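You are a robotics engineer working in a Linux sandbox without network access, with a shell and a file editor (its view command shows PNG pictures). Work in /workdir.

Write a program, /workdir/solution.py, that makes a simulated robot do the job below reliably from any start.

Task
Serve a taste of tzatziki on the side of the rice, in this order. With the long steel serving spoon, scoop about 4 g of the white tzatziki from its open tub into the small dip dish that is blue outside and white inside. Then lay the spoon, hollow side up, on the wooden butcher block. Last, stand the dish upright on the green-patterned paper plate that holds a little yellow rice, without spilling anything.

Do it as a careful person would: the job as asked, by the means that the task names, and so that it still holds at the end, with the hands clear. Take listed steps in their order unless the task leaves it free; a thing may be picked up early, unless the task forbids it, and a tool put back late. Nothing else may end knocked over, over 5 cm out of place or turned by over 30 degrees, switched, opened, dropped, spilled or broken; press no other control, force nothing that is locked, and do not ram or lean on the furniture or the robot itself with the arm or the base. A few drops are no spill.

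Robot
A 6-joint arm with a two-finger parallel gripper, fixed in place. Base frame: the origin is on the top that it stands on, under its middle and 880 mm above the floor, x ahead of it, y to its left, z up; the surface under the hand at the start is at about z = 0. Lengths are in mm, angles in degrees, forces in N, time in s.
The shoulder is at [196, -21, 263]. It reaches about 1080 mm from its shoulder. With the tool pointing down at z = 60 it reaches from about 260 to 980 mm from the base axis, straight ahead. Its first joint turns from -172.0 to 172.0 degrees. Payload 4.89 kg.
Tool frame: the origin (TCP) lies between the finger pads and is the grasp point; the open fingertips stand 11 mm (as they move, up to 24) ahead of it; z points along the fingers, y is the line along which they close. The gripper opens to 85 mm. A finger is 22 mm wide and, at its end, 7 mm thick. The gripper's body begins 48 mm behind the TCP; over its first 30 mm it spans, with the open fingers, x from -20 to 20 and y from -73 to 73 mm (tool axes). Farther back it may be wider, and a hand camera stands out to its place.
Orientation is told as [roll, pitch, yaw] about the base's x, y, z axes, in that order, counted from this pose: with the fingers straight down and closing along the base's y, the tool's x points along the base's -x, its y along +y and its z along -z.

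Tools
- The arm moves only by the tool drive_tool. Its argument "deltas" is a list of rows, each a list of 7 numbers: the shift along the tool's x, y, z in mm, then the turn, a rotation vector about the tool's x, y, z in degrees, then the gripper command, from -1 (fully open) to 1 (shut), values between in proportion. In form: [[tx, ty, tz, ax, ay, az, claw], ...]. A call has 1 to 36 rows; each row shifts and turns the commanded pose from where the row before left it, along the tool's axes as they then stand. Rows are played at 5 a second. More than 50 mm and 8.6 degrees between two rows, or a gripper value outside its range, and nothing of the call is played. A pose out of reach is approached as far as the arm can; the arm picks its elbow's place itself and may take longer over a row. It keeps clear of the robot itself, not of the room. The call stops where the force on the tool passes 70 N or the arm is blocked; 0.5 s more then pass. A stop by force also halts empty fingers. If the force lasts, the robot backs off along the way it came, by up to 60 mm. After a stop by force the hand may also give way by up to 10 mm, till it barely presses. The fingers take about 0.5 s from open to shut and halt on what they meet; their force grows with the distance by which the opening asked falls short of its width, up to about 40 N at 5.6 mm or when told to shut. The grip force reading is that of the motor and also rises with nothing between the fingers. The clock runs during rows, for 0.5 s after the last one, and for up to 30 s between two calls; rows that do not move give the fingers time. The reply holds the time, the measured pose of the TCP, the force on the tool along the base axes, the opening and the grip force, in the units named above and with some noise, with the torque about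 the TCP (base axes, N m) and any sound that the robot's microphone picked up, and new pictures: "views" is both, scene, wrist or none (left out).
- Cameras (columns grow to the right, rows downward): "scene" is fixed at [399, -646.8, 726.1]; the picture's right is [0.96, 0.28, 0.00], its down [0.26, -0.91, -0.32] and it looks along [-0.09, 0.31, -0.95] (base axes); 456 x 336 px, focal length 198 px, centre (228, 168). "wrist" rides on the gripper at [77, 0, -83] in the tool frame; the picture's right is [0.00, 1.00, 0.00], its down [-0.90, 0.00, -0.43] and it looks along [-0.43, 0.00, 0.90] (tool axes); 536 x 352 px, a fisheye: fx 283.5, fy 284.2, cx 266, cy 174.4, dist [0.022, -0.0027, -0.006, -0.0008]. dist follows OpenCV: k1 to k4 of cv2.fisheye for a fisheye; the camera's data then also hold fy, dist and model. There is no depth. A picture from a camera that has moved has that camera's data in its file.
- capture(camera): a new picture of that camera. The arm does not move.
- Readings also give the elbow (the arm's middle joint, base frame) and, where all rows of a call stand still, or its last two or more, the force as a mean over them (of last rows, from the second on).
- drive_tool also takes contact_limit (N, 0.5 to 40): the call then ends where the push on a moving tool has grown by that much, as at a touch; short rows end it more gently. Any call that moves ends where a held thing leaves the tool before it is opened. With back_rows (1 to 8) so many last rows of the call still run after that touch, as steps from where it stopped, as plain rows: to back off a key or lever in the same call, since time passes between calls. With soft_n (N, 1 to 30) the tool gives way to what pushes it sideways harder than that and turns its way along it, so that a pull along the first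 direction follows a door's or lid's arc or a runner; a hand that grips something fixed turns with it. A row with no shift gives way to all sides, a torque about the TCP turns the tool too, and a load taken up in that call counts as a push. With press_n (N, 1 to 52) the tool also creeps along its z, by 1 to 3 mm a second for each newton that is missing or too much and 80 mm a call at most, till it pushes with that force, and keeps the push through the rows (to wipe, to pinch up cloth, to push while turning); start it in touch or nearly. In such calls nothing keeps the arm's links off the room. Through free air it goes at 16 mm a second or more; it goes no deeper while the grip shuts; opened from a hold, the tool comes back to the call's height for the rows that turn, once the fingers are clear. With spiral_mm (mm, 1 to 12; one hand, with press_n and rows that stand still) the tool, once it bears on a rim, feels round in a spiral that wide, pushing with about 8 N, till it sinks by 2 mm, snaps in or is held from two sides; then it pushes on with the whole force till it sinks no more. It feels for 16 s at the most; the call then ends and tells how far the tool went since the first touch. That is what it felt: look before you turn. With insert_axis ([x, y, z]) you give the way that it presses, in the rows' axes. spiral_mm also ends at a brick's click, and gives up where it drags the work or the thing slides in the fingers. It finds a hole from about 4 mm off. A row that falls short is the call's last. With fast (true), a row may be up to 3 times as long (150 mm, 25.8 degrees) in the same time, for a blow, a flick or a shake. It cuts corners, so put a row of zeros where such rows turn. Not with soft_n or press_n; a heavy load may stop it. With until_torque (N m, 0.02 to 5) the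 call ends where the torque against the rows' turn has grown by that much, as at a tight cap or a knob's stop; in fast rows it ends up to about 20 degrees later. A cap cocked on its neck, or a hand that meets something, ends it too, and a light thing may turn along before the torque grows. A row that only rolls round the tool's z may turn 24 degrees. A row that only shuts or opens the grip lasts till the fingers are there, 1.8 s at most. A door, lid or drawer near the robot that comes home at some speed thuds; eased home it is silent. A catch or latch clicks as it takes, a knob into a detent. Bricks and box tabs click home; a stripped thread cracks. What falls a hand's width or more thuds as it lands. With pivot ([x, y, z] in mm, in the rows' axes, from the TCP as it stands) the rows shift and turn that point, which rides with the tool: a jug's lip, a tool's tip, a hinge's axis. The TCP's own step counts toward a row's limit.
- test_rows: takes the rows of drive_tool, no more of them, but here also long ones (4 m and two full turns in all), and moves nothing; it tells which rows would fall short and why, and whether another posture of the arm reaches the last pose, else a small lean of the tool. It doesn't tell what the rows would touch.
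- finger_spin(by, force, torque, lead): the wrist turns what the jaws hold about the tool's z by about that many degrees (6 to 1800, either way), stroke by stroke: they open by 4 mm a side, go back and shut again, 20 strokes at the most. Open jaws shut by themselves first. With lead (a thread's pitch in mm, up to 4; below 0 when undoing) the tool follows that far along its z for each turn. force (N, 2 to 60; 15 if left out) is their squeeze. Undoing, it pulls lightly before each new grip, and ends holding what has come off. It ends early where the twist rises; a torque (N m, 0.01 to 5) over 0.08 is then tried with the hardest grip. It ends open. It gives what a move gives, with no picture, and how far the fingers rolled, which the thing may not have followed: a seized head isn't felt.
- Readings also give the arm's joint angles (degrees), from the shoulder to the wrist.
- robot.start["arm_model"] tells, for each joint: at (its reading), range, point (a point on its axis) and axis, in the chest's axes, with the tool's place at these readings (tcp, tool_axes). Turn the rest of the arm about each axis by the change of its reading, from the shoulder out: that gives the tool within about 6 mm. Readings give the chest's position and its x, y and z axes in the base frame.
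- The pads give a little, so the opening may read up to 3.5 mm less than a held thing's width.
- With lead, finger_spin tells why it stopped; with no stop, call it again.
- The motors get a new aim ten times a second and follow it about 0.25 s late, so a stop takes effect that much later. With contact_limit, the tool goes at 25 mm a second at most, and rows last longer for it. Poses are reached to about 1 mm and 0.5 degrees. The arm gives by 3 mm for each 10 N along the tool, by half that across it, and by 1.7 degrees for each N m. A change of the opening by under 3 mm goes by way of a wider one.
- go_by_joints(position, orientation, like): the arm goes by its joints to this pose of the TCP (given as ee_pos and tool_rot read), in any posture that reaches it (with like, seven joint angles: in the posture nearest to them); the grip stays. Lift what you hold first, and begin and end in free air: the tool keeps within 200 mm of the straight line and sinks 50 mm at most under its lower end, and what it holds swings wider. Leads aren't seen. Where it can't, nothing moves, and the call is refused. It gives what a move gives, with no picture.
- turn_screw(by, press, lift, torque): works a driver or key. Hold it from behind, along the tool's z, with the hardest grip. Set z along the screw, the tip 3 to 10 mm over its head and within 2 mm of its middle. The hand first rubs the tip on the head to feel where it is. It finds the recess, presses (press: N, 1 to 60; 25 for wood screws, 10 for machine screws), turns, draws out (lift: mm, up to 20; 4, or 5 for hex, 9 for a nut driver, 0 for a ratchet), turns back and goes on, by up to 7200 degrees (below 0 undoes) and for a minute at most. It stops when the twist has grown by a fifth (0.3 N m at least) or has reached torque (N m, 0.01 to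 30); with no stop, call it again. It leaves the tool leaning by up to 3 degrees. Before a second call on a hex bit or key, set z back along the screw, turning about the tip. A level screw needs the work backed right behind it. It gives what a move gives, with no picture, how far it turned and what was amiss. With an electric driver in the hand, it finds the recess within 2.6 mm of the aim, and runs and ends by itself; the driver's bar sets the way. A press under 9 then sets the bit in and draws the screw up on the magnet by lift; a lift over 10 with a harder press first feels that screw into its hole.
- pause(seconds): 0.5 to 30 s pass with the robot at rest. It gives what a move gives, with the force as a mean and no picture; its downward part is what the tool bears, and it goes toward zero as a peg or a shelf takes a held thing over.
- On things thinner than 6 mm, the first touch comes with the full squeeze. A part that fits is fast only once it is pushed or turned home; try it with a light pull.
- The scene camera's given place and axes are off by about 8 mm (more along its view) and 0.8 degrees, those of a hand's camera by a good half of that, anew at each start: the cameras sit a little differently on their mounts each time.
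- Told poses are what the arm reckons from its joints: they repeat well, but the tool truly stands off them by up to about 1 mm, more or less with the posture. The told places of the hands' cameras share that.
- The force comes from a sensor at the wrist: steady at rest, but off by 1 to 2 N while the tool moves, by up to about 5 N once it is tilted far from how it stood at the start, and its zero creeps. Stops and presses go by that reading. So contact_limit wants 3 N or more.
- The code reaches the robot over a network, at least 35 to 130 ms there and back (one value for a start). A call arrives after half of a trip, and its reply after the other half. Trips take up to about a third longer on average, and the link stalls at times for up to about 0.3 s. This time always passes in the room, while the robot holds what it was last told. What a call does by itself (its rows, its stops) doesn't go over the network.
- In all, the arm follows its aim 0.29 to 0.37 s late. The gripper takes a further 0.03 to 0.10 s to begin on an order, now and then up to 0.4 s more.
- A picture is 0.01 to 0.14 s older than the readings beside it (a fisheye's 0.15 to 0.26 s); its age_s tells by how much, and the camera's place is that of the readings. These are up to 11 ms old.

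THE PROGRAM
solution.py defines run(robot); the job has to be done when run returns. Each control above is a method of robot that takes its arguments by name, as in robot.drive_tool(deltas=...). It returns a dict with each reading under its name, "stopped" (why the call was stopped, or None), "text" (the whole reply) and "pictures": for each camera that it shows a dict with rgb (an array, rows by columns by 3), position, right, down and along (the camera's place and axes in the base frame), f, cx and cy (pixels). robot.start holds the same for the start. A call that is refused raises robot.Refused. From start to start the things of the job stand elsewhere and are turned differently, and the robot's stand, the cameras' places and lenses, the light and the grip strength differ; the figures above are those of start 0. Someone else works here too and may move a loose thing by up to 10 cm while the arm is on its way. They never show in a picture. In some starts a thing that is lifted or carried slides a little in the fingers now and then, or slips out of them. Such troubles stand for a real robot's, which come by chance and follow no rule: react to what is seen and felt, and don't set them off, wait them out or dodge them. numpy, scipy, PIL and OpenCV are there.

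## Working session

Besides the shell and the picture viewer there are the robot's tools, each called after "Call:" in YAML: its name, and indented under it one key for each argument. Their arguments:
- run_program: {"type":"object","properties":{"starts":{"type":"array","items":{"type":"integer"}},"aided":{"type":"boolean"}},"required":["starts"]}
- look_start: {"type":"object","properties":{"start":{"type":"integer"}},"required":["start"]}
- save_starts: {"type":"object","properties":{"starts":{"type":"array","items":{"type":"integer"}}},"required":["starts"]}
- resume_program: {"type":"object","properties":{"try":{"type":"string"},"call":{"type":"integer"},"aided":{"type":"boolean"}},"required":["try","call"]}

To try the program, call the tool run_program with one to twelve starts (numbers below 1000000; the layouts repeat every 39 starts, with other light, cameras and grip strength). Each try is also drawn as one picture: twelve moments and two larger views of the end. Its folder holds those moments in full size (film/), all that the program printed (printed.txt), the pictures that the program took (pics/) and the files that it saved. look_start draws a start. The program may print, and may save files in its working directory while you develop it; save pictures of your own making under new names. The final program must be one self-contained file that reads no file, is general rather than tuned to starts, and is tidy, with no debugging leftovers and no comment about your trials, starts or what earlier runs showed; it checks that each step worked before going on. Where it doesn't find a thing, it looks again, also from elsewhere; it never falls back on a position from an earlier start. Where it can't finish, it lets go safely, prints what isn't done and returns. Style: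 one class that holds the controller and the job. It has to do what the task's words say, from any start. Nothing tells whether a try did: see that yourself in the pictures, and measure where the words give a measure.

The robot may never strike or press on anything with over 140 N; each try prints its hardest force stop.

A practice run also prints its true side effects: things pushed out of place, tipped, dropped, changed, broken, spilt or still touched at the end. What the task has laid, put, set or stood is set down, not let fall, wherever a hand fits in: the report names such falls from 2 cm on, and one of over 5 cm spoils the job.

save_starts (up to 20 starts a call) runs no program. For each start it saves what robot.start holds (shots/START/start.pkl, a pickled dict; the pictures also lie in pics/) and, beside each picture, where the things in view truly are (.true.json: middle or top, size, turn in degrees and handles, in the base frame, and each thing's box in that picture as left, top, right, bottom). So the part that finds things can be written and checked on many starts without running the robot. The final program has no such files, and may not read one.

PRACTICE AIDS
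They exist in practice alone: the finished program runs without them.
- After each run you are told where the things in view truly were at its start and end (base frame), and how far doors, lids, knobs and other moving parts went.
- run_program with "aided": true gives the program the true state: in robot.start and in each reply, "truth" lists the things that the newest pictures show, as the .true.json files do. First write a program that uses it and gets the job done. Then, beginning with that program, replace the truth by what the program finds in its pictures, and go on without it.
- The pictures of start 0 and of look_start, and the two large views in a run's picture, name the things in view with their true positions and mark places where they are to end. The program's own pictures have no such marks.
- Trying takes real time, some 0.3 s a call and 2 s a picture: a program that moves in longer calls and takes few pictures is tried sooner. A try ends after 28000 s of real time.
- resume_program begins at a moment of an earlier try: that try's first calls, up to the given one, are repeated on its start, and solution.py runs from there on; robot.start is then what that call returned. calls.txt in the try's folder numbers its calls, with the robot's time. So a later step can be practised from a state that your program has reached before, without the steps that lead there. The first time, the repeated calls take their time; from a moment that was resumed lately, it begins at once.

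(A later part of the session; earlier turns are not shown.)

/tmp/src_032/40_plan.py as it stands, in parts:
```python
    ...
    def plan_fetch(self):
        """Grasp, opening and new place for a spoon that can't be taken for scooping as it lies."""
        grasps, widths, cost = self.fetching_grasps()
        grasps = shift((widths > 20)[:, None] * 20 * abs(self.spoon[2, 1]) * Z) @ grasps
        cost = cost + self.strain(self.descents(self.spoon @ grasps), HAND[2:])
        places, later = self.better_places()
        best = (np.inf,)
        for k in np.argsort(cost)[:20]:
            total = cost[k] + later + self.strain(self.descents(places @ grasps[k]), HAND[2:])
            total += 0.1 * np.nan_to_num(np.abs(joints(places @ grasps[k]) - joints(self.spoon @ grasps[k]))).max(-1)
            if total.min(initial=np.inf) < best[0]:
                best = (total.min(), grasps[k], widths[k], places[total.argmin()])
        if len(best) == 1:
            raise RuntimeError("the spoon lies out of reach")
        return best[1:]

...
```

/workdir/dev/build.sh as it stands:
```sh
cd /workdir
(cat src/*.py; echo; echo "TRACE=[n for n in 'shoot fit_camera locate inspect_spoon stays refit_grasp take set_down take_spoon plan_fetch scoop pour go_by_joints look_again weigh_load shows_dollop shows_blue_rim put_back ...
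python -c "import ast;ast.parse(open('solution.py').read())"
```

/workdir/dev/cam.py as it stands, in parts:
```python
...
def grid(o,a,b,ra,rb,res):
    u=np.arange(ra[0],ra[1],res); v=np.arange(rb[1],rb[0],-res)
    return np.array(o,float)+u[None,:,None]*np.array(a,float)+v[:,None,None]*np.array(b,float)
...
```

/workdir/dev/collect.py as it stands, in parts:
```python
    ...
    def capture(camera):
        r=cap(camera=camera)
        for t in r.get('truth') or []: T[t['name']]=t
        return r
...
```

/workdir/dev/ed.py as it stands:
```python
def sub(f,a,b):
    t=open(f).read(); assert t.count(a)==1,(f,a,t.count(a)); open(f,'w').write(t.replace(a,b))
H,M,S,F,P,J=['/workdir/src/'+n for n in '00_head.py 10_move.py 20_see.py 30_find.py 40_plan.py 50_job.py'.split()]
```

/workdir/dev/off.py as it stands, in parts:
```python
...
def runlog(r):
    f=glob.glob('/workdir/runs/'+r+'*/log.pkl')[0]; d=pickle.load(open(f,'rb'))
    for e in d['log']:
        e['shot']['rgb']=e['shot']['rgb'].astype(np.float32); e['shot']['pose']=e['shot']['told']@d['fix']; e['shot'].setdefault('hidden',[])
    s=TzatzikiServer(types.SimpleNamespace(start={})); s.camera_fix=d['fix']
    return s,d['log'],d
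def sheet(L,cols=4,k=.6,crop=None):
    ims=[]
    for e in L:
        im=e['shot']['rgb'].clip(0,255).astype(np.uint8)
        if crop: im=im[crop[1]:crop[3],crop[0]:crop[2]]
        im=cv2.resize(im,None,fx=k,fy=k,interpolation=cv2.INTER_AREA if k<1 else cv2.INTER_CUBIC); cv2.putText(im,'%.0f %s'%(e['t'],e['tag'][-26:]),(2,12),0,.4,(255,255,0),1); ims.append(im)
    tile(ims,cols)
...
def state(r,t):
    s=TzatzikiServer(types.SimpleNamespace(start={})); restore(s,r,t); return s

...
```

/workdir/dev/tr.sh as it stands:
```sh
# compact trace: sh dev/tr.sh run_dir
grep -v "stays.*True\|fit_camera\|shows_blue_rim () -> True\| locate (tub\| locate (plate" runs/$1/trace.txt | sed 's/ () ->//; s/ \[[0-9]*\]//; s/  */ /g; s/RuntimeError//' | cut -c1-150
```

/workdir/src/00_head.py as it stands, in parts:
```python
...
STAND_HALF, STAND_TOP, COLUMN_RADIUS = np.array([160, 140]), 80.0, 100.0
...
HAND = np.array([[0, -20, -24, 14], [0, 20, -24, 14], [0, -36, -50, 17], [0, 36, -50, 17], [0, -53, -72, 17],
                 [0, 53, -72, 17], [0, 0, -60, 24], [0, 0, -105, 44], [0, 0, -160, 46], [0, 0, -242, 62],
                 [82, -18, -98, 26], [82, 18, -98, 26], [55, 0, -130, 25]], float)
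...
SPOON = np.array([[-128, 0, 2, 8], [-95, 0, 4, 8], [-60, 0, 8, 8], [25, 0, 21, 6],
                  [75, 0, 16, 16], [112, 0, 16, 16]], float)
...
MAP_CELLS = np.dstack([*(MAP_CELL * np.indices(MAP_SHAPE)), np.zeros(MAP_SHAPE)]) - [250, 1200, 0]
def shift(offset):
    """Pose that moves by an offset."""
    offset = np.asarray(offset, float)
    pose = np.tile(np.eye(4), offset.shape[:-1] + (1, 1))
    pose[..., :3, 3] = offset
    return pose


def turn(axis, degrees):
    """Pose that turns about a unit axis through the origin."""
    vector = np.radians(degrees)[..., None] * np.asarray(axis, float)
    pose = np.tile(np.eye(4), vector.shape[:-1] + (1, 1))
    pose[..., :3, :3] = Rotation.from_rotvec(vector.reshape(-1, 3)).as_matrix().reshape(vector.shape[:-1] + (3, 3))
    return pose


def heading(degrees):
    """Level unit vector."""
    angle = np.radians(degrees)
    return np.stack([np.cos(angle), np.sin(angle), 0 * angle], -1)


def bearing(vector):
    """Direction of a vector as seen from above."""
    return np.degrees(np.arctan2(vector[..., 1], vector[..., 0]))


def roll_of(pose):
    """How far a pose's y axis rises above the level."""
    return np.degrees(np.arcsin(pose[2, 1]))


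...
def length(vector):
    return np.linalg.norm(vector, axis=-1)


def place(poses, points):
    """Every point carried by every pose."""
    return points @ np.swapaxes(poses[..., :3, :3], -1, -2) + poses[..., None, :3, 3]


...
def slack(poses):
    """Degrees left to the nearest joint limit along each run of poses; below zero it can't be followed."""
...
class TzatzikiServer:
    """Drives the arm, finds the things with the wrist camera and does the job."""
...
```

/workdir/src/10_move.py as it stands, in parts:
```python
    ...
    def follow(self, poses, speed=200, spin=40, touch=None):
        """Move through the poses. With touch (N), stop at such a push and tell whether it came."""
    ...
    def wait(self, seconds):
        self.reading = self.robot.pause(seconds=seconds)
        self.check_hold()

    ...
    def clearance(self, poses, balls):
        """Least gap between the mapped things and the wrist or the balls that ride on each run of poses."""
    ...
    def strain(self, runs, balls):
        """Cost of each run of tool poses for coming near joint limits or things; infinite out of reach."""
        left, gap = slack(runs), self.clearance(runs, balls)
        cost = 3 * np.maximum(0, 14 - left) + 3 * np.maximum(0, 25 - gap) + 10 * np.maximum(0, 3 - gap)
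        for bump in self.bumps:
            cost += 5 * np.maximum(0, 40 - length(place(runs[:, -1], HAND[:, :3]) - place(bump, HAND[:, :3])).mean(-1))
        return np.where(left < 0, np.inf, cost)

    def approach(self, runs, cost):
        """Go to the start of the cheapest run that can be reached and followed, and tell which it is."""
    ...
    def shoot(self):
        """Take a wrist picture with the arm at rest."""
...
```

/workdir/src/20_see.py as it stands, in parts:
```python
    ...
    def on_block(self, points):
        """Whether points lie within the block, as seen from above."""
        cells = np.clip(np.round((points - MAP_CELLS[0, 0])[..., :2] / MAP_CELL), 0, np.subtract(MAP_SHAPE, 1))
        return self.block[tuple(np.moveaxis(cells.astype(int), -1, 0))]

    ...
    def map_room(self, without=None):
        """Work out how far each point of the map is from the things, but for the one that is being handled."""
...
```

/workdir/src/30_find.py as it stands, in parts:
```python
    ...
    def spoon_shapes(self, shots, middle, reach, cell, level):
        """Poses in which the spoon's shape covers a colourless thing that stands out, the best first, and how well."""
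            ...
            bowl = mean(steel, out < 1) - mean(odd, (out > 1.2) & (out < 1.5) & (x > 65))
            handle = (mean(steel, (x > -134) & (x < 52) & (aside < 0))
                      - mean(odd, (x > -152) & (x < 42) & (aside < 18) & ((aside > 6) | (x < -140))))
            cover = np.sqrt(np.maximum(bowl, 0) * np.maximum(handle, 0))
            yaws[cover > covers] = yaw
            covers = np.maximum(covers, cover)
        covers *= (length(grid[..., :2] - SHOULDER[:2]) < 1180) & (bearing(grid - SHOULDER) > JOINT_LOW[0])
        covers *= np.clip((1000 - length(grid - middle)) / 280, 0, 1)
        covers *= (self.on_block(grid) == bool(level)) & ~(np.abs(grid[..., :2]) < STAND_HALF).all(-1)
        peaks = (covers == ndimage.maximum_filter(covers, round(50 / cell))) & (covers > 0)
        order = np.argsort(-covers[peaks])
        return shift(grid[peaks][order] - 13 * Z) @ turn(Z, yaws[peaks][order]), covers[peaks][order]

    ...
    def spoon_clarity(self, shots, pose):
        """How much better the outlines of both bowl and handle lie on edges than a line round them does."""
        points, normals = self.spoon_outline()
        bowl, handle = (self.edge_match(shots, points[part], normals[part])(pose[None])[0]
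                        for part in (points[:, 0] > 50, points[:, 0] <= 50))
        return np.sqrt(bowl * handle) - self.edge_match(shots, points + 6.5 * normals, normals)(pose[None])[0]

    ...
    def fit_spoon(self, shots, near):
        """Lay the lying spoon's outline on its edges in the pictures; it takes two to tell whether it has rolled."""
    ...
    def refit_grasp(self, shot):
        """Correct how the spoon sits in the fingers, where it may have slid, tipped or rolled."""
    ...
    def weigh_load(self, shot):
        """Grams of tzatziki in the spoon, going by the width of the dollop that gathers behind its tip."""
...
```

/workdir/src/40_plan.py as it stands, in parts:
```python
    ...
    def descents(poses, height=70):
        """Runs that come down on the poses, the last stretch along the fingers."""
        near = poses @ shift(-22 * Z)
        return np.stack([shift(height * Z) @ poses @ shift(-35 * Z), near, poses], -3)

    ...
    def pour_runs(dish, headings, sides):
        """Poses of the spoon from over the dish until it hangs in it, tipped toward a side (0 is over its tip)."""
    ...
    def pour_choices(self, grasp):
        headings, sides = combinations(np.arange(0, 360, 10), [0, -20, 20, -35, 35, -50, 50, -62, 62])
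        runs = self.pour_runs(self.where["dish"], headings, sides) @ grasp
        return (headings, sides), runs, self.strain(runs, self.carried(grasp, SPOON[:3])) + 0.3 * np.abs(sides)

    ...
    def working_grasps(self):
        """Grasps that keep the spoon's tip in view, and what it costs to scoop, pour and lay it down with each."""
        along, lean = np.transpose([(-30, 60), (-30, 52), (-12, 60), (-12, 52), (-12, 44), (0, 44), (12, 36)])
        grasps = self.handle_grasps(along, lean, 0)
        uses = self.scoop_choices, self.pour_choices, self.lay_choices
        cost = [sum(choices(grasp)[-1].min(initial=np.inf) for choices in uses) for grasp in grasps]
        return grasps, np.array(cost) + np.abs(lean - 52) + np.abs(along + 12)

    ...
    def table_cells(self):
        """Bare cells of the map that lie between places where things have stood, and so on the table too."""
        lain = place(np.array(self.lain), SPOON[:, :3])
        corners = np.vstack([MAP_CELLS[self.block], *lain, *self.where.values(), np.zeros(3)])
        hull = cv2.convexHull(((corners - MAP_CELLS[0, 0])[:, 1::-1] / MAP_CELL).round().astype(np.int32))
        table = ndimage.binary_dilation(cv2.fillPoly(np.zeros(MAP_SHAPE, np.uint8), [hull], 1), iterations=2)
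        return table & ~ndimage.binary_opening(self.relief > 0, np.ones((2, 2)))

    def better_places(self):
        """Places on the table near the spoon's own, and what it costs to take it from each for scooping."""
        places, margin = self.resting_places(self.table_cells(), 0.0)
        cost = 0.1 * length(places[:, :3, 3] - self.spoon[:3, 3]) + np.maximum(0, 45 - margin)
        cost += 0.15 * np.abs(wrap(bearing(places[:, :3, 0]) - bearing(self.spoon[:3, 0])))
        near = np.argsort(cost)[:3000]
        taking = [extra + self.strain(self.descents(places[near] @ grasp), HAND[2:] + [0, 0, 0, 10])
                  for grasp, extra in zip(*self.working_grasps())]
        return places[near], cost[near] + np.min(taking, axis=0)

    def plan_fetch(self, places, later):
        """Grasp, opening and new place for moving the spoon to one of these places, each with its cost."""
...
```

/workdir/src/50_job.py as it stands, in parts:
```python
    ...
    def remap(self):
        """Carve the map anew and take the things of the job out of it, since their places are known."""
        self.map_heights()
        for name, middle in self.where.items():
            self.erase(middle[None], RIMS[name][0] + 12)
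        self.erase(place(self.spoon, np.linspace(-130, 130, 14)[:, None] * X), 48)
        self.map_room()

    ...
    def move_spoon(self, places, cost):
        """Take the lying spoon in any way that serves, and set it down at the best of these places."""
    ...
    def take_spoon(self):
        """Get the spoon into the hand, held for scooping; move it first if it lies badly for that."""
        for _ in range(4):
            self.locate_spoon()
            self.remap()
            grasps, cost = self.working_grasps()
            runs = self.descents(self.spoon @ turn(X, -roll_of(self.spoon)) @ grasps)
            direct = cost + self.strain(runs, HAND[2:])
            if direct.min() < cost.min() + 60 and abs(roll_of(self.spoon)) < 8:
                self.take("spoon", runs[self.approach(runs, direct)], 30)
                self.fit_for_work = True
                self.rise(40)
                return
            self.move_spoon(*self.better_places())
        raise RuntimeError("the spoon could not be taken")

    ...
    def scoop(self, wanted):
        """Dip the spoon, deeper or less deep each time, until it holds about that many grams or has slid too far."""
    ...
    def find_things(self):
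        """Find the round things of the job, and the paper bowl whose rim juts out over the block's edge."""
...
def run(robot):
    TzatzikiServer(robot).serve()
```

```bash
cd /workdir; for s in 152 229 160 179 200 275 259; do echo == $s; sh dev/tr.sh 037_start$s | grep -v "refit_grasp\|  take \|set_down"; done
```

```text
== 152
54.2 locate (dish) -> (,) ([177.2, -311.4, 0.0],0.80) w 85.2 
102.0 inspect_spoon True (<471 258 0|5>,0.49,-0.83) w 85.2 
127.7 take (spoon,30) -> w 11.2 
129.2 take_spoon w 11.2 
147.5 weigh_load 3.76 (22.00,0.76) w 11.2 
147.5 scoop (4.00) -> w 11.2 
154.6 weigh_load 3.54 (21.50,0.64) w 11.2 
167.5 weigh_load 0.00 (37.50,0.53) w 11.2 
167.5 pour (200.00,20.00) w 11.2 
194.3 inspect_spoon True (<651 -60 60|-134>,0.45,3.08) w 85.2 
211.7 locate (dish) -> (,) ([176.7, -311.0, 0.0],0.77) w 85.2 
211.7 shows_dollop True (26.50,0.77) w 85.2 
233.5 take (dish,20) -> w 5.2 
== 229
65.0 locate (dish) -> (,) ([482.5, 834.6, 0.0],0.80) w 85.2 
115.2 inspect_spoon True (<977 531 0|-180>,0.48,-0.59) w 85.2 
115.2 plan_fetch (<101 38 29|-7>,12.00,<620 330 0|-150>) w 85.2 
140.5 take (spoon,12.00) -> w 3.2 
154.7 move_spoon w 14.8 
166.2 inspect_spoon True (<614 336 0|-145>,0.43,-0.11) w 14.8 
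195.4 take (spoon,30) -> w 11.2 
197.0 take_spoon w 11.2 
214.0 weigh_load 3.54 (21.50,0.79) w 11.2 
214.0 scoop (4.00) -> w 11.2 
227.3 weigh_load 0.00 (22.00,0.51) w 11.2 
230.7 pour w 11.2 
244.2 weigh_load 5.03 (24.50,0.79) w 11.2 
254.7 weigh_load 2.03 (17.50,0.74) w 11.2 
265.8 weigh_load 1.88 (17.00,0.69) w 11.2 
276.6 weigh_load 3.11 (20.50,0.74) w 11.2 
276.6 scoop (4.00) -> w 11.2 
283.2 weigh_load 2.72 (19.50,0.73) w 11.2 
295.9 weigh_load 0.00 (37.00,0.57) w 11.2 
295.9 pour (120.00,20.00) w 11.2 
324.8 inspect_spoon True (<412 540 60|-90>,0.46,0.46) w 85.2 
337.8 locate (dish) -> (,) ([482.5, 834.7, 0.0],0.80) w 85.2 
337.8 shows_dollop True (26.50,0.70) w 85.2 
355.4 take (dish,20) -> w 4.4 
== 160
59.7 locate (dish) -> (,) ([481.4, 834.2, 0.0],0.81) w 85.1 
106.4 inspect_spoon True (<935 537 0|-51>,0.39,-0.60) w 85.1 
106.4 plan_fetch (<85 -38 29|-7>,12.00,<860 510 0|-30>) w 85.1 
135.2 take (spoon,12.00) -> w 3.2 
147.1 move_spoon w 14.8 
156.7 inspect_spoon True (<863 512 0|-33>,0.37,-2.01) w 14.8 
181.2 take (spoon,30) -> w 11.2 
182.8 take_spoon w 11.2 
198.6 weigh_load 3.54 (21.50,0.70) w 11.2 
198.6 scoop (4.00) -> w 11.2 
211.7 weigh_load 3.32 (21.00,0.72) w 11.2 
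224.4 weigh_load 0.00 (30.00,0.59) w 11.2 
224.4 pour (130.00,20.00) w 11.2 
253.2 inspect_spoon True (<440 540 60|105>,0.46,-1.14) w 85.1 
273.5 locate (dish) -> (,) ([481.1, 834.3, 0.0],0.81) w 85.1 
273.5 shows_dollop True (26.50,0.80) w 85.1 
292.5 take !! ('the dish slipped out of the fingers')
310.0 locate (dish) -> (,) ([478.8, 842.4, 0.0],0.77) w 85.1 
310.0 shows_dollop True (32.50,0.68) w 85.1 
328.6 take (dish,20) -> w 4.0 
== 179
54.7 locate (dish) -> (,) ([927.2, -371.9, 0.0],0.74) w 85.2 
104.0 inspect_spoon True (<368 -730 0|175>,0.42,-0.95) w 85.2 
132.4 take (spoon,30) -> w 10.4 
133.9 take_spoon w 10.4 
153.0 weigh_load 4.24 (23.00,0.78) w 10.4 
153.0 scoop (4.00) -> w 10.4 
160.2 weigh_load 3.76 (22.00,0.76) w 10.4 
172.6 weigh_load 0.00 (36.00,0.60) w 10.4 
172.6 pour (30.00,20.00) w 10.4 
197.9 inspect_spoon True (<530 -421 60|0>,0.50,-1.76) w 85.2 
210.6 locate (dish) -> (,) ([927.7, -372.2, 0.0],0.82) w 85.2 
210.6 shows_dollop True (27.50,0.82) w 85.2 
228.7 take (dish,20) -> w 4.8 
== 200
60.9 locate (dish) -> (,) ([834.6, -481.0, 0.0],0.83) w 85.3 
108.2 inspect_spoon True (<454 -867 1|-173>,0.44,-5.10) w 85.3 
108.2 plan_fetch (<69 -34 29|158>,12.00,<380 -720 0|-45>) w 85.3 
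138.4 take (spoon,12.00) -> w 3.2 
153.1 move_spoon w 14.8 
163.2 inspect_spoon True (<381 -722 0|-45>,0.45,0.66) w 14.8 
191.1 take (spoon,30) -> w 11.6 
192.6 take_spoon w 11.6 
207.7 weigh_load 4.24 (23.00,0.78) w 11.6 
207.7 scoop (4.00) -> w 11.6 
214.6 weigh_load 4.24 (23.00,0.81) w 11.6 
227.4 weigh_load 0.00 (33.50,0.58) w 11.6 
227.4 pour (350.00,20.00) w 11.6 
257.7 inspect_spoon True (<530 -421 60|179>,0.42,1.28) w 84.7 
272.4 locate (dish) -> (,) ([834.2, -481.2, 0.0],0.82) w 84.7 
272.4 shows_dollop True (28.50,0.81) w 84.7 
294.4 take (dish,20) -> w 4.3 
== 275
55.8 locate (dish) -> (,) ([224.0, -381.0, 0.0],0.80) w 85.2 
103.4 inspect_spoon True (<583 222 0|82>,0.38,-1.88) w 85.2 
127.9 take (spoon,30) -> w 11.3 
129.4 take_spoon w 11.3 
146.2 weigh_load 4.00 (22.50,0.76) w 11.3 
146.2 scoop (4.00) -> w 11.3 
154.7 weigh_load 3.76 (22.00,0.74) w 11.3 
167.4 weigh_load 0.00 (35.00,0.53) w 11.3 
167.4 pour (90.00,-50.00) w 11.3 
196.8 inspect_spoon True (<679 -121 60|45>,0.36,-2.59) w 85.2 
214.2 locate (dish) -> (,) ([224.2, -380.6, 0.0],0.77) w 85.2 
214.2 shows_dollop True (28.00,0.81) w 85.2 
234.9 take (dish,20) -> w 5.3 
== 259
60.5 locate (dish) -> (,) ([226.8, -290.8, 0.0],0.81) w 85.1 
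108.6 inspect_spoon True (<640 306 0|44>,0.43,-0.48) w 85.1 
137.6 take (spoon,30) -> w 11.2 
139.1 take_spoon w 11.2 
155.6 weigh_load 3.11 (20.50,0.75) w 11.2 
166.1 weigh_load 5.03 (24.50,0.79) w 11.2 
176.6 weigh_load 4.00 (22.50,0.76) w 11.2 
176.6 scoop (4.00) -> w 11.2 
184.8 weigh_load 3.76 (22.00,0.71) w 11.2 
197.7 weigh_load 0.00 (37.50,0.39) w 11.2 
197.7 pour (200.00,20.00) w 11.2 
224.2 inspect_spoon True (<680 -60 60|-135>,0.43,1.07) w 84.8 
241.0 locate (dish) -> (,) ([226.9, -290.8, 0.0],0.81) w 84.8 
241.0 shows_dollop True (28.50,0.71) w 84.8 
259.6 take (dish,20) -> w 4.5 
```

View /workdir/runs/037_start154/film.png

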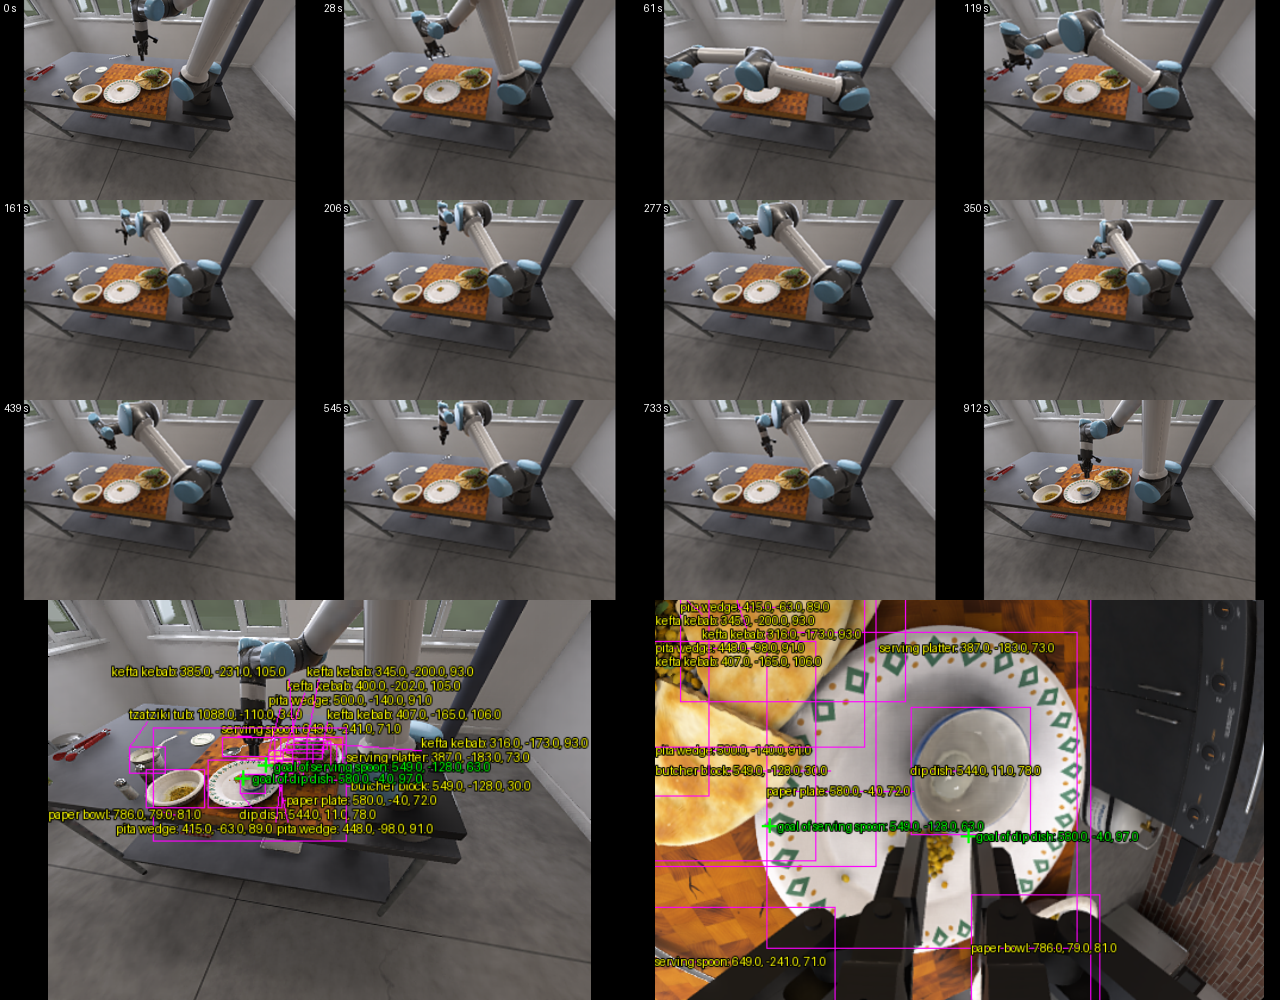

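```bash
cd /workdir; cat > w/t1.py <<'E'
exec(open('dev/off.py').read())
s=state('037_start154',205)
_,L,d=runlog('037_start154')
for pose in [shift([830,-570,0])@turn(Z,-105), shift([835,-574,0])@turn(Z,-108), shift([836,-573,0])@turn(Z,-109)]:
    s.spoon=pose; s.remap()
    g,c=s.working_grasps()
    runs=s.descents(pose@g)
    print('cost',c); print('slack',slack(runs)); print('gap',s.clearance(runs,HAND[2:])); print('direct',c+s.strain(runs,HAND[2:]))
t=time.time(); pl,co=s.better_places(); print(time.time()-t, len(pl))
o=np.argsort(co)[:15]
for k in o: print(pl[k][:3,3],round(bearing(pl[k][:3,0])),co[k])
print(s.where)
im=np.clip(s.relief*2,0,255).astype(np.uint8); im=cv2.cvtColor(im,cv2.COLOR_GRAY2BGR); im[s.table_cells()]=(0,90,0)
cv2.imwrite('w/m.png',cv2.resize(im[::-1,::-1],None,fx=4,fy=4,interpolation=cv2.INTER_NEAREST))
E
python w/t1.py
```

```text
cost [48.06 40.06 30.06 22.06   inf   inf   inf]
slack [ 6.6  12.52  1.72  9.49 11.21  8.82  3.09]
gap [-25.31  11.46 -27.77   9.49  41.76  40.76  67.91]
direct [504.31  85.13 532.91  82.1     inf    inf    inf]
cost [48.06 40.06 30.06 22.06   inf   inf   inf]
slack [-90. -90. -90. -90. -90. -90. -90.]
gap [ 4.67 20.09 12.13 29.22 47.9  55.95 82.66]
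direct [inf inf inf inf inf inf inf]
cost [48.06 40.06 30.06 22.06   inf   inf   inf]
slack [-90. -90. -90. -90. -90. -90. -90.]
gap [ 6.89 21.49 13.41 29.98 48.19 55.97 82.28]
direct [inf inf inf inf inf inf inf]
0.18908309936523438 631
[ 830. -570.    0.] 0 39.07970636184935
[ 830. -570.    0.] 15 41.32970636184935
[ 800. -570.    0.] 0 42.0213643422371
[ 860. -570.    0.] 15 43.07756329308897
[ 830. -540.    0.] 15 44.01298793484909
[ 860. -540.    0.] 15 44.73932712122004
[ 770. -570.    0.] 0 45.015700632262984
[ 800. -540.    0.] 15 45.54253214742933
[ 830. -540.    0.] 30 46.26298793484909
[ 830. -510.    0.] 15 46.987392901518106
[ 860. -540.    0.] 30 46.98932712122004
[ 890. -540.    0.] 15 47.17108544589367
[ 860. -510.    0.] 15 47.40054748487268
[ 830. -600.    0.] 0 47.509117845792346
[ 800. -510.    0.] 15 47.9149179420681
{'paper bowl': array([788.,  77.,  60.]), 'tub': array([1087.68, -110.3 ,    0.  ]), 'dish': array([1105.19,   47.15,    0.  ]), 'plate': array([579.72,  -4.02,  60.  ])}
```

```bash
cd /workdir; cat > w/t2.py <<'E'
exec(open('dev/off.py').read())
_,L,d=runlog('037_start154')
E_=[e for e in L if 625<e['t']<745]
for e in E_: print(e['t'],e['tag'],e['spoon'][:3,3],round(bearing(e['spoon'][:3,0])),e['tool'][:3,3])
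sheet(E_[:16],4,.6)
E
python w/t2.py; grep -n "63[0-9]\.\|64[0-9]\." runs/037_start154/calls.txt | cut -c1-220 | head -20
```

```text
627.3 take_spoon/move_spoon/take [ 834.34 -572.41    0.01] -108 [ 852.9 -516.5   27.1]
643.3 take_spoon/inspect_spoon [ 596.75 -409.      0.  ] 173 [ 596.7 -461.7  211.6]
650.6 take_spoon/inspect_spoon [ 596.75 -409.      0.  ] 173 [ 500.1 -492.5  191.3]
661.3 take_spoon/look_again [ 596.75 -409.      0.  ] 173 [  78.7 -520.6  411.2]
664.5 take_spoon/look_again [ 596.75 -409.      0.  ] 173 [ 408.  -385.3  409. ]
667.6 take_spoon/look_again [ 596.75 -409.      0.  ] 173 [574.5 -72.4 411.7]
670.9 take_spoon/look_again [ 596.75 -409.      0.  ] 173 [501.8 276.2 411.4]
684.7 take_spoon/inspect_spoon [ 596.75 -409.      0.  ] 173 [ 662.8 -500.2  211.3]
695.0 take_spoon/inspect_spoon [ 596.75 -409.      0.  ] 173 [ 827.3 -268.6  273.3]
704.1 take_spoon/inspect_spoon [ 596.75 -409.      0.  ] 173 [ 671.1 -397.6  146.5]
711.9 take_spoon/inspect_spoon [ 596.75 -409.      0.  ] 173 [ 667.5 -469.1  154.7]
733.1 take_spoon/move_spoon/take [ 665.45 -446.19    1.71] 176 [ 674.3 -461.1  136.8]
737.7 take_spoon/move_spoon/take [ 665.45 -446.19    1.71] 176 [ 670.6 -458.1   56. ]
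739.9 take_spoon/move_spoon/take [ 665.45 -446.19    1.71] 176 [ 665.2 -454.2   33.7]
272:272 630.8 s drive_tool
273:273 631.0 s test_rows
274:274 634.6 s drive_tool
275:275 636.2 s drive_tool
276:276 638.0 s drive_tool
277:277 639.8 s drive_tool
278:278 639.9 s test_rows
279:279 643.3 s drive_tool
280:280 643.4 s capture
281:281 648.9 s test_rows
```

View /workdir/w/m.png

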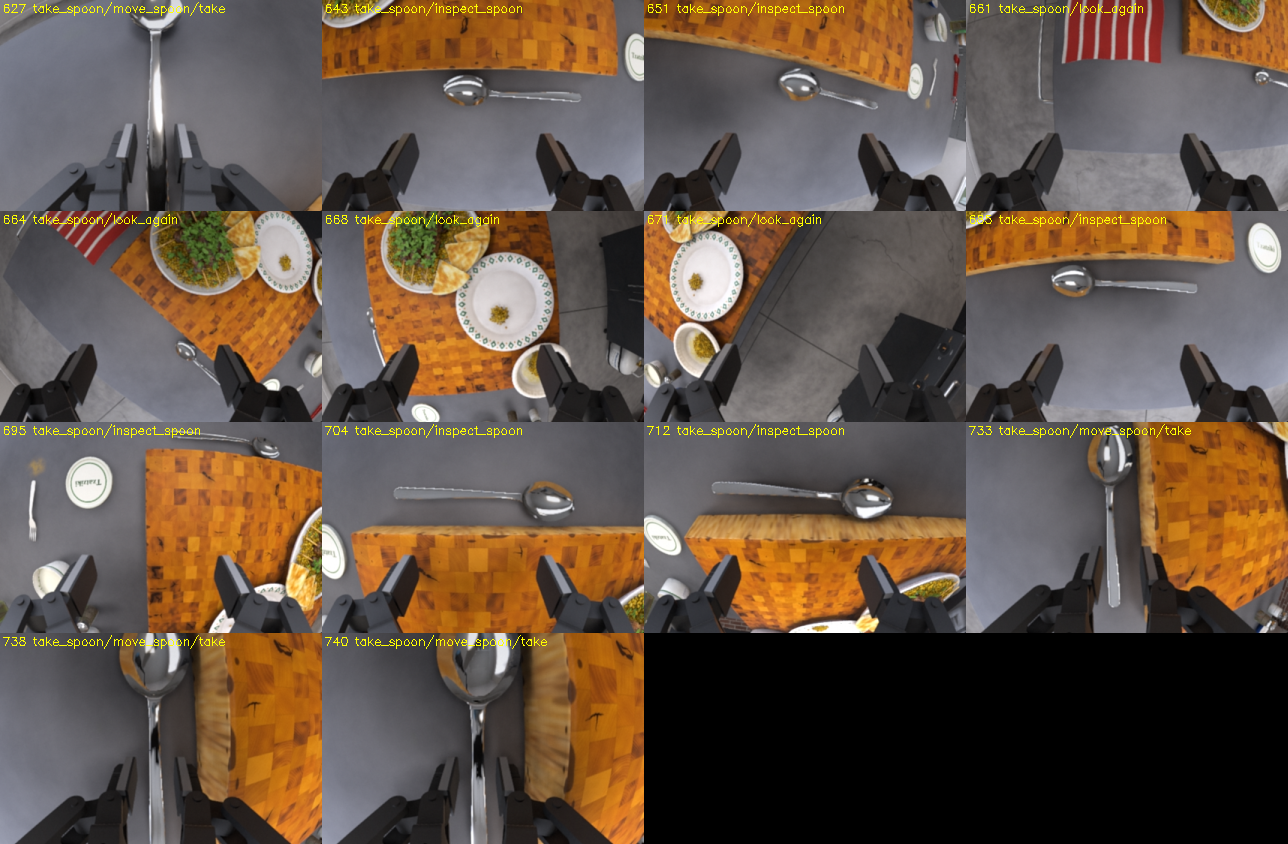

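```bash
cd /workdir; cat > w/t3.py <<'E'
exec(open('dev/off.py').read())
s=state('037_start154',640)
_,L,d=runlog('037_start154')
E_=[e for e in L if 640<e['t']<715 and 'inspect' in e['tag']]
mid=np.array([596.75,-409,0])
for shots in ([E_[0]['shot']],[E_[0]['shot'],E_[1]['shot']]):
  for level in (0.,60.):
    P_,C=s.spoon_shapes(shots,mid,130,3.0,level)
    print('level',level)
    for p,c in list(zip(P_,C))[:6]:
        q,m=s.fit_spoon(shots,p); print(p[:3,3],round(bearing(p[:3,0])),'cover %.2f'%c,q[:3,3],round(bearing(q[:3,0])),'edge %.2f clar %.2f'%(m,s.spoon_clarity(shots,q)))
print(s.on_block(np.array([665,-446,0.])), MAP_CELLS[s.block][:,1].min())
E
python w/t3.py
```

```text
level 0.0
[ 593.75 -427.      0.  ] -6 cover 0.41 [ 590.4  -421.66    0.  ] -4 edge 0.34 clar 0.08
[ 659.75 -442.      0.  ] 174 cover 0.31 [ 663.98 -449.22    0.  ] 177 edge 0.49 clar 0.38
[ 446.75 -415.      0.  ] -3 cover 0.28 [ 445.26 -411.18    0.  ] 1 edge 0.28 clar 0.13
[ 734.75 -445.      0.  ] 171 cover 0.28 [ 726.13 -443.27    0.  ] 168 edge 0.31 clar 0.11
[ 608.75 -496.      0.  ] 135 cover 0.11 [ 619.43 -499.02    0.  ] 139 edge 0.17 clar -0.03
[ 491.75 -466.      0.  ] 39 cover 0.09 [ 486.02 -460.35    0.  ] 41 edge 0.17 clar 0.00
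level 60.0
[ 854.75 -400.     60.  ] 93 cover 0.47 [ 853.05 -393.18   60.  ] 93 edge 0.14 clar 0.06
[ 851.75 -445.     60.  ] -93 cover 0.45 [ 851.51 -447.06   60.  ] -96 edge 0.08 clar -0.00
[ 455.75 -421.     60.  ] -177 cover 0.44 [ 466.48 -412.06   60.  ] 178 edge 0.29 clar 0.10
[ 740.75 -421.     60.  ] -3 cover 0.41 [ 734.7  -412.37   60.  ] 1 edge 0.22 clar 0.10
[ 572.75 -421.     60.  ] -3 cover 0.31 [ 575.08 -414.66   60.  ] -3 edge 0.31 clar 0.11
[ 608.75 -421.     60.  ] -3 cover 0.31 [ 603.38 -412.62   60.  ] 1 edge 0.34 clar 0.10
level 0.0
[ 659.75 -445.      0.  ] 174 cover 0.31 [ 665.78 -446.47    1.46] 176 edge 0.46 clar 0.35
[ 614.75 -427.      0.  ] -6 cover 0.31 [ 605.21 -421.48    0.36] -4 edge 0.28 clar 0.04
[ 449.75 -415.      0.  ] -3 cover 0.23 [ 442.3  -411.87    0.15] 1 edge 0.27 clar 0.12
[ 491.75 -427.      0.  ] -6 cover 0.22 [ 486.76 -427.23    1.61] -8 edge 0.24 clar 0.07
[ 392.75 -583.      0.  ] -129 cover 0.15 [ 392.71 -591.88    0.01] -128 edge 0.14 clar 0.03
[ 470.75 -493.      0.  ] 48 cover 0.15 [ 476.24 -493.91    0.01] 51 edge 0.14 clar 0.01
level 60.0
[ 854.75 -400.     60.  ] 93 cover 0.49 [ 855.82 -395.13   60.25] 97 edge 0.09 clar 0.03
[ 851.75 -445.     60.  ] -93 cover 0.45 [ 847.01 -451.45   64.52] -93 edge 0.09 clar -0.03
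[ 455.75 -424.     60.  ] -177 cover 0.41 [ 458.83 -414.57   60.67] -180 edge 0.25 clar 0.08
[ 740.75 -424.     60.  ] -3 cover 0.38 [ 742.85 -412.27   60.24] -2 edge 0.17 clar 0.06
[ 662.75 -424.     60.  ] -177 cover 0.29 [ 653.91 -432.53   60.  ] -178 edge 0.23 clar 0.05
[ 626.75 -424.     60.  ] -177 cover 0.29 [ 624.36 -428.87   63.5 ] -177 edge 0.24 clar 0.08
False -440.0
```

```bash
cd /workdir; ls dev w | head -120; grep -rhi "spil" runs/*/*.txt | sort | uniq -c | head -20; ls runs/037_start154
```

```text
dev:
base.py
build.sh
cam.py
collect.py
e1.py
e2.py
e3.py
e4.py
ed.py
final.sh
kin.py
mont.py
off.py
show.py
synth.py
tr.sh
trace.py

w:
m.png
m0.png
m1.png
m2.png
m3.png
t1.py
t2.py
t3.py
calls.txt
film
film.png
log.pkl
pics
printed.txt
solution.py
trace.txt
```

```bash
cd /workdir; ls runs | head -60 | tr '\n' ' '
```

```text
003_start2 004_start2 005_start2 006_start2 007_start2 008_start2 009_start2 010_start2 011_start2 012_start2 013_start2 014_start2 015_start2 016_start2 017_start2 018_start2 019_start2 020_start2 021_start2 022_start2 023_start2 024_start2 025_start1 025_start37 026_start39 026_start40 026_start42 026_start43 026_start48 026_start49 026_start52 026_start53 026_start58 026_start59 026_start65 026_start73 027_start2 028_start2 028_start39 028_start42 028_start43 029_start42 030_start42 031_start119 031_start2 031_start41 031_start80 032_start2 032_start39 032_start42 032_start43 033_start112 033_start119 033_start42 033_start76 033_start78 033_start79 033_start82 033_start97 034_start158 
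```

```bash
cd /workdir; python - <<'E'
exec(open('dev/ed.py').read())
sub(F,"""        covers *= (self.on_block(grid) == bool(level)) & ~(np.abs(grid[..., :2]) < STAND_HALF).all(-1)
""","""        covers *= ~(np.abs(grid[..., :2]) < STAND_HALF).all(-1)
        block = self.on_block(grid)
        covers *= block if level else ~ndimage.binary_erosion(block, iterations=round(45 / cell), border_value=1)
""")
sub(P,'''        """Places on the table near the spoon's own, and what it costs to take it from each for scooping."""
''','''        """Places on the table near the spoon's own, and what it costs to take it for scooping from about there."""
''')
sub(P,'''        near = np.argsort(cost)[:3000]
        taking = [extra + self.strain(self.descents(places[near] @ grasp), HAND[2:] + [0, 0, 0, 10])
                  for grasp, extra in zip(*self.working_grasps())]
        return places[near], cost[near] + np.min(taking, axis=0)
''','''        for pose in self.lain:
            cost += 25 * (length(place(places, SPOON[:, :3]) - place(pose, SPOON[:, :3])).max(-1) < 30)
        near = np.argsort(cost)[:2500]
        missed = places[near] @ (shift(12 * heading(np.arange(0, 360, 90))) @ turn(Z, [5, -5, 5, -5]))[:, None]
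        taking = [extra + self.strain(self.descents(missed @ grasp).reshape(-1, 3, 4, 4), HAND[2:]).reshape(4, -1)
                  for grasp, extra in zip(*self.working_grasps())]
        return places[near], cost[near] + np.min(taking, axis=0).max(0)
''')
sub(J,'''            if direct.min() < cost.min() + 60 and abs(roll_of(self.spoon)) < 8:
''','''            places, later = self.better_places()
            if direct.min() < later.min(initial=np.inf) + 45 and abs(roll_of(self.spoon)) < 8:
''')
sub(J,'''            self.move_spoon(*self.better_places())
''','''            self.move_spoon(places, later)
''')
E
awk 'length>120' src/*.py
cat > w/t4.py <<'E'
exec(open('dev/off.py').read())
for r in sorted(glob.glob('runs/03[5-7]_start*')):
    r=r[5:]
    _,L,d=runlog(r)
    ts=[e for e in L if e['tag'].endswith('/take') and 'spoon' in e['tag']]
    if not ts: continue
    e=ts[0]; t=[x['t'] for x in L if x['t']<e['t']][-1]
    s=state(r,t); 
    g,c=s.working_grasps(); direct=c+s.strain(s.descents(s.spoon@turn(X,-roll_of(s.spoon))@g),HAND[2:])
    t0=time.time(); pl,la=s.better_places(); dt=time.time()-t0
    msg=''
    if not direct.min()<la.min()+45:
        gr,w,goal=s.plan_fetch(pl,la); msg='%s w%d -> %s %d'%(gr[:3,3].round(),w,goal[:3,3],bearing(goal[:3,0]))
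    print(r,e['tag'][-16:],'c %.0f direct %.0f later %.0f'%(c.min(),direct.min(),la.min()),'%.1fs'%dt,s.spoon[:2,3].round(),round(bearing(s.spoon[:3,0])),msg,flush=True)
E
timeout 500 python w/t4.py
```

```text
035_start117 /move_spoon/take c 20 direct inf later 52 0.1s [ 445. -832.] 167 [-9.  0. 29.] w28 -> [ 440. -750.    0.] -30
035_start121 /move_spoon/take c 18 direct inf later 54 0.1s [937. 535.] -51 [ 85. -38.  29.] w12 -> [830. 510.   0.] -30
035_start132 /move_spoon/take c 20 direct inf later 53 0.1s [ 328. -794.] 118 [-9.  0. 30.] w28 -> [ 290. -570.    0.] 119
035_start151 /move_spoon/take c 18 direct inf later 61 0.2s [976. 530.] -180 [101.  38.  29.] w12 -> [620. 330.   0.] -149
036_start115 /move_spoon/take c 14 direct inf later 50 0.2s [ 910. -657.] -155 [ 85. -38.  29.] w12 -> [ 890. -480.    0.] -90
036_start136 /move_spoon/take c 15 direct inf later 48 0.3s [ 491. -955.] -170 [ 85. -38.  29.] w12 -> [ 470. -810.    0.] -135
036_start140 /move_spoon/take c 33 direct 149 later 74 0.1s [ 370. -730.] 175 [-7.  0. 30.] w28 -> [ 260. -540.    0.] 119
036_start190 /move_spoon/take c 18 direct inf later 58 0.2s [974. 532.] -179 [101.  38.  29.] w12 -> [620. 330.   0.] -149
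036_start45 /move_spoon/take c 18 direct 97 later 67 0.1s [1045. -247.] -41 
036_start47 /move_spoon/take c 14 direct 406 later 44 0.2s [ 896. -475.] -73 [13.  0. 29.] w28 -> [ 830. -420.    0.] 15
036_start51 /move_spoon/take c 6 direct inf later 38 0.3s [300. 233.] -18 [-3.  0. 29.] w28 -> [530. 150.   0.] -15
036_start74 take_spoon/take c 16 direct 66 later 50 0.2s [469. 259.] 5 
037_start152 take_spoon/take c 16 direct 66 later 49 0.2s [471. 258.] 5 
037_start154 /move_spoon/take c 22 direct inf later 58 0.2s [ 911. -656.] -155 [ 85. -38.  29.] w12 -> [ 890. -480.    0.] -90
037_start160 /move_spoon/take c 23 direct inf later 59 0.2s [935. 537.] -51 [ 85. -38.  29.] w12 -> [830. 510.   0.] -30
037_start179 take_spoon/take c 15 direct 49 later 50 0.1s [ 368. -730.] 175 
037_start200 /move_spoon/take c 15 direct inf later 48 0.2s [ 454. -867.] -173 [ 85. -38.  29.] w12 -> [ 440. -780.    0.] -149
037_start229 /move_spoon/take c 18 direct inf later 61 0.1s [977. 531.] -180 [101.  38.  29.] w12 -> [620. 330.   0.] -149
037_start259 take_spoon/take c 10 direct 18 later 39 0.2s [640. 306.] 44 
037_start275 take_spoon/take c 14 direct 23 later 31 0.2s [583. 222.] 82 
```

```bash
cd /workdir; python - <<'E'
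exec(open('dev/ed.py').read())
sub(J,"later.min(initial=np.inf) + 45","later.min(initial=np.inf) + 25")
E
cat > w/cal.py <<'E'

def _serve(s):
    s.find_things(); s.take_spoon(); home=s.spoon.copy()
    s.scoop(4.0); print('load',s.load)
    s.where['dish']=np.array([*place(home,np.array([[60.,0,0]]))[0,:2],0.]); s.map_room('dish')
    (h,sd),runs,cost=s.pour_choices(s.grasp); b=s.approach(runs,cost); run=s.pour_runs(s.where['dish'],h[b],sd[b])
    s.refit_grasp(s.shoot()); s.follow(run[1]@s.grasp,50,25); sh=s.shoot(); s.refit_grasp(sh); print('load2',s.weigh_load(sh))
    s.follow(run[2:]@s.grasp,45,25); s.wait(3); s.follow(run[3::-1]@s.grasp,70,35); s.shoot()
    print([ (t['name'],{k:v for k,v in t.items() if k not in('name','box')}) for t in s.robot.capture(camera='wrist').get('truth',[]) if 'tzat' in t.get('name','') or 'spoon' in t.get('name','')])
TzatzikiServer.serve=_serve
E
sh dev/build.sh w/cal.py
```

```text
(no output)
```

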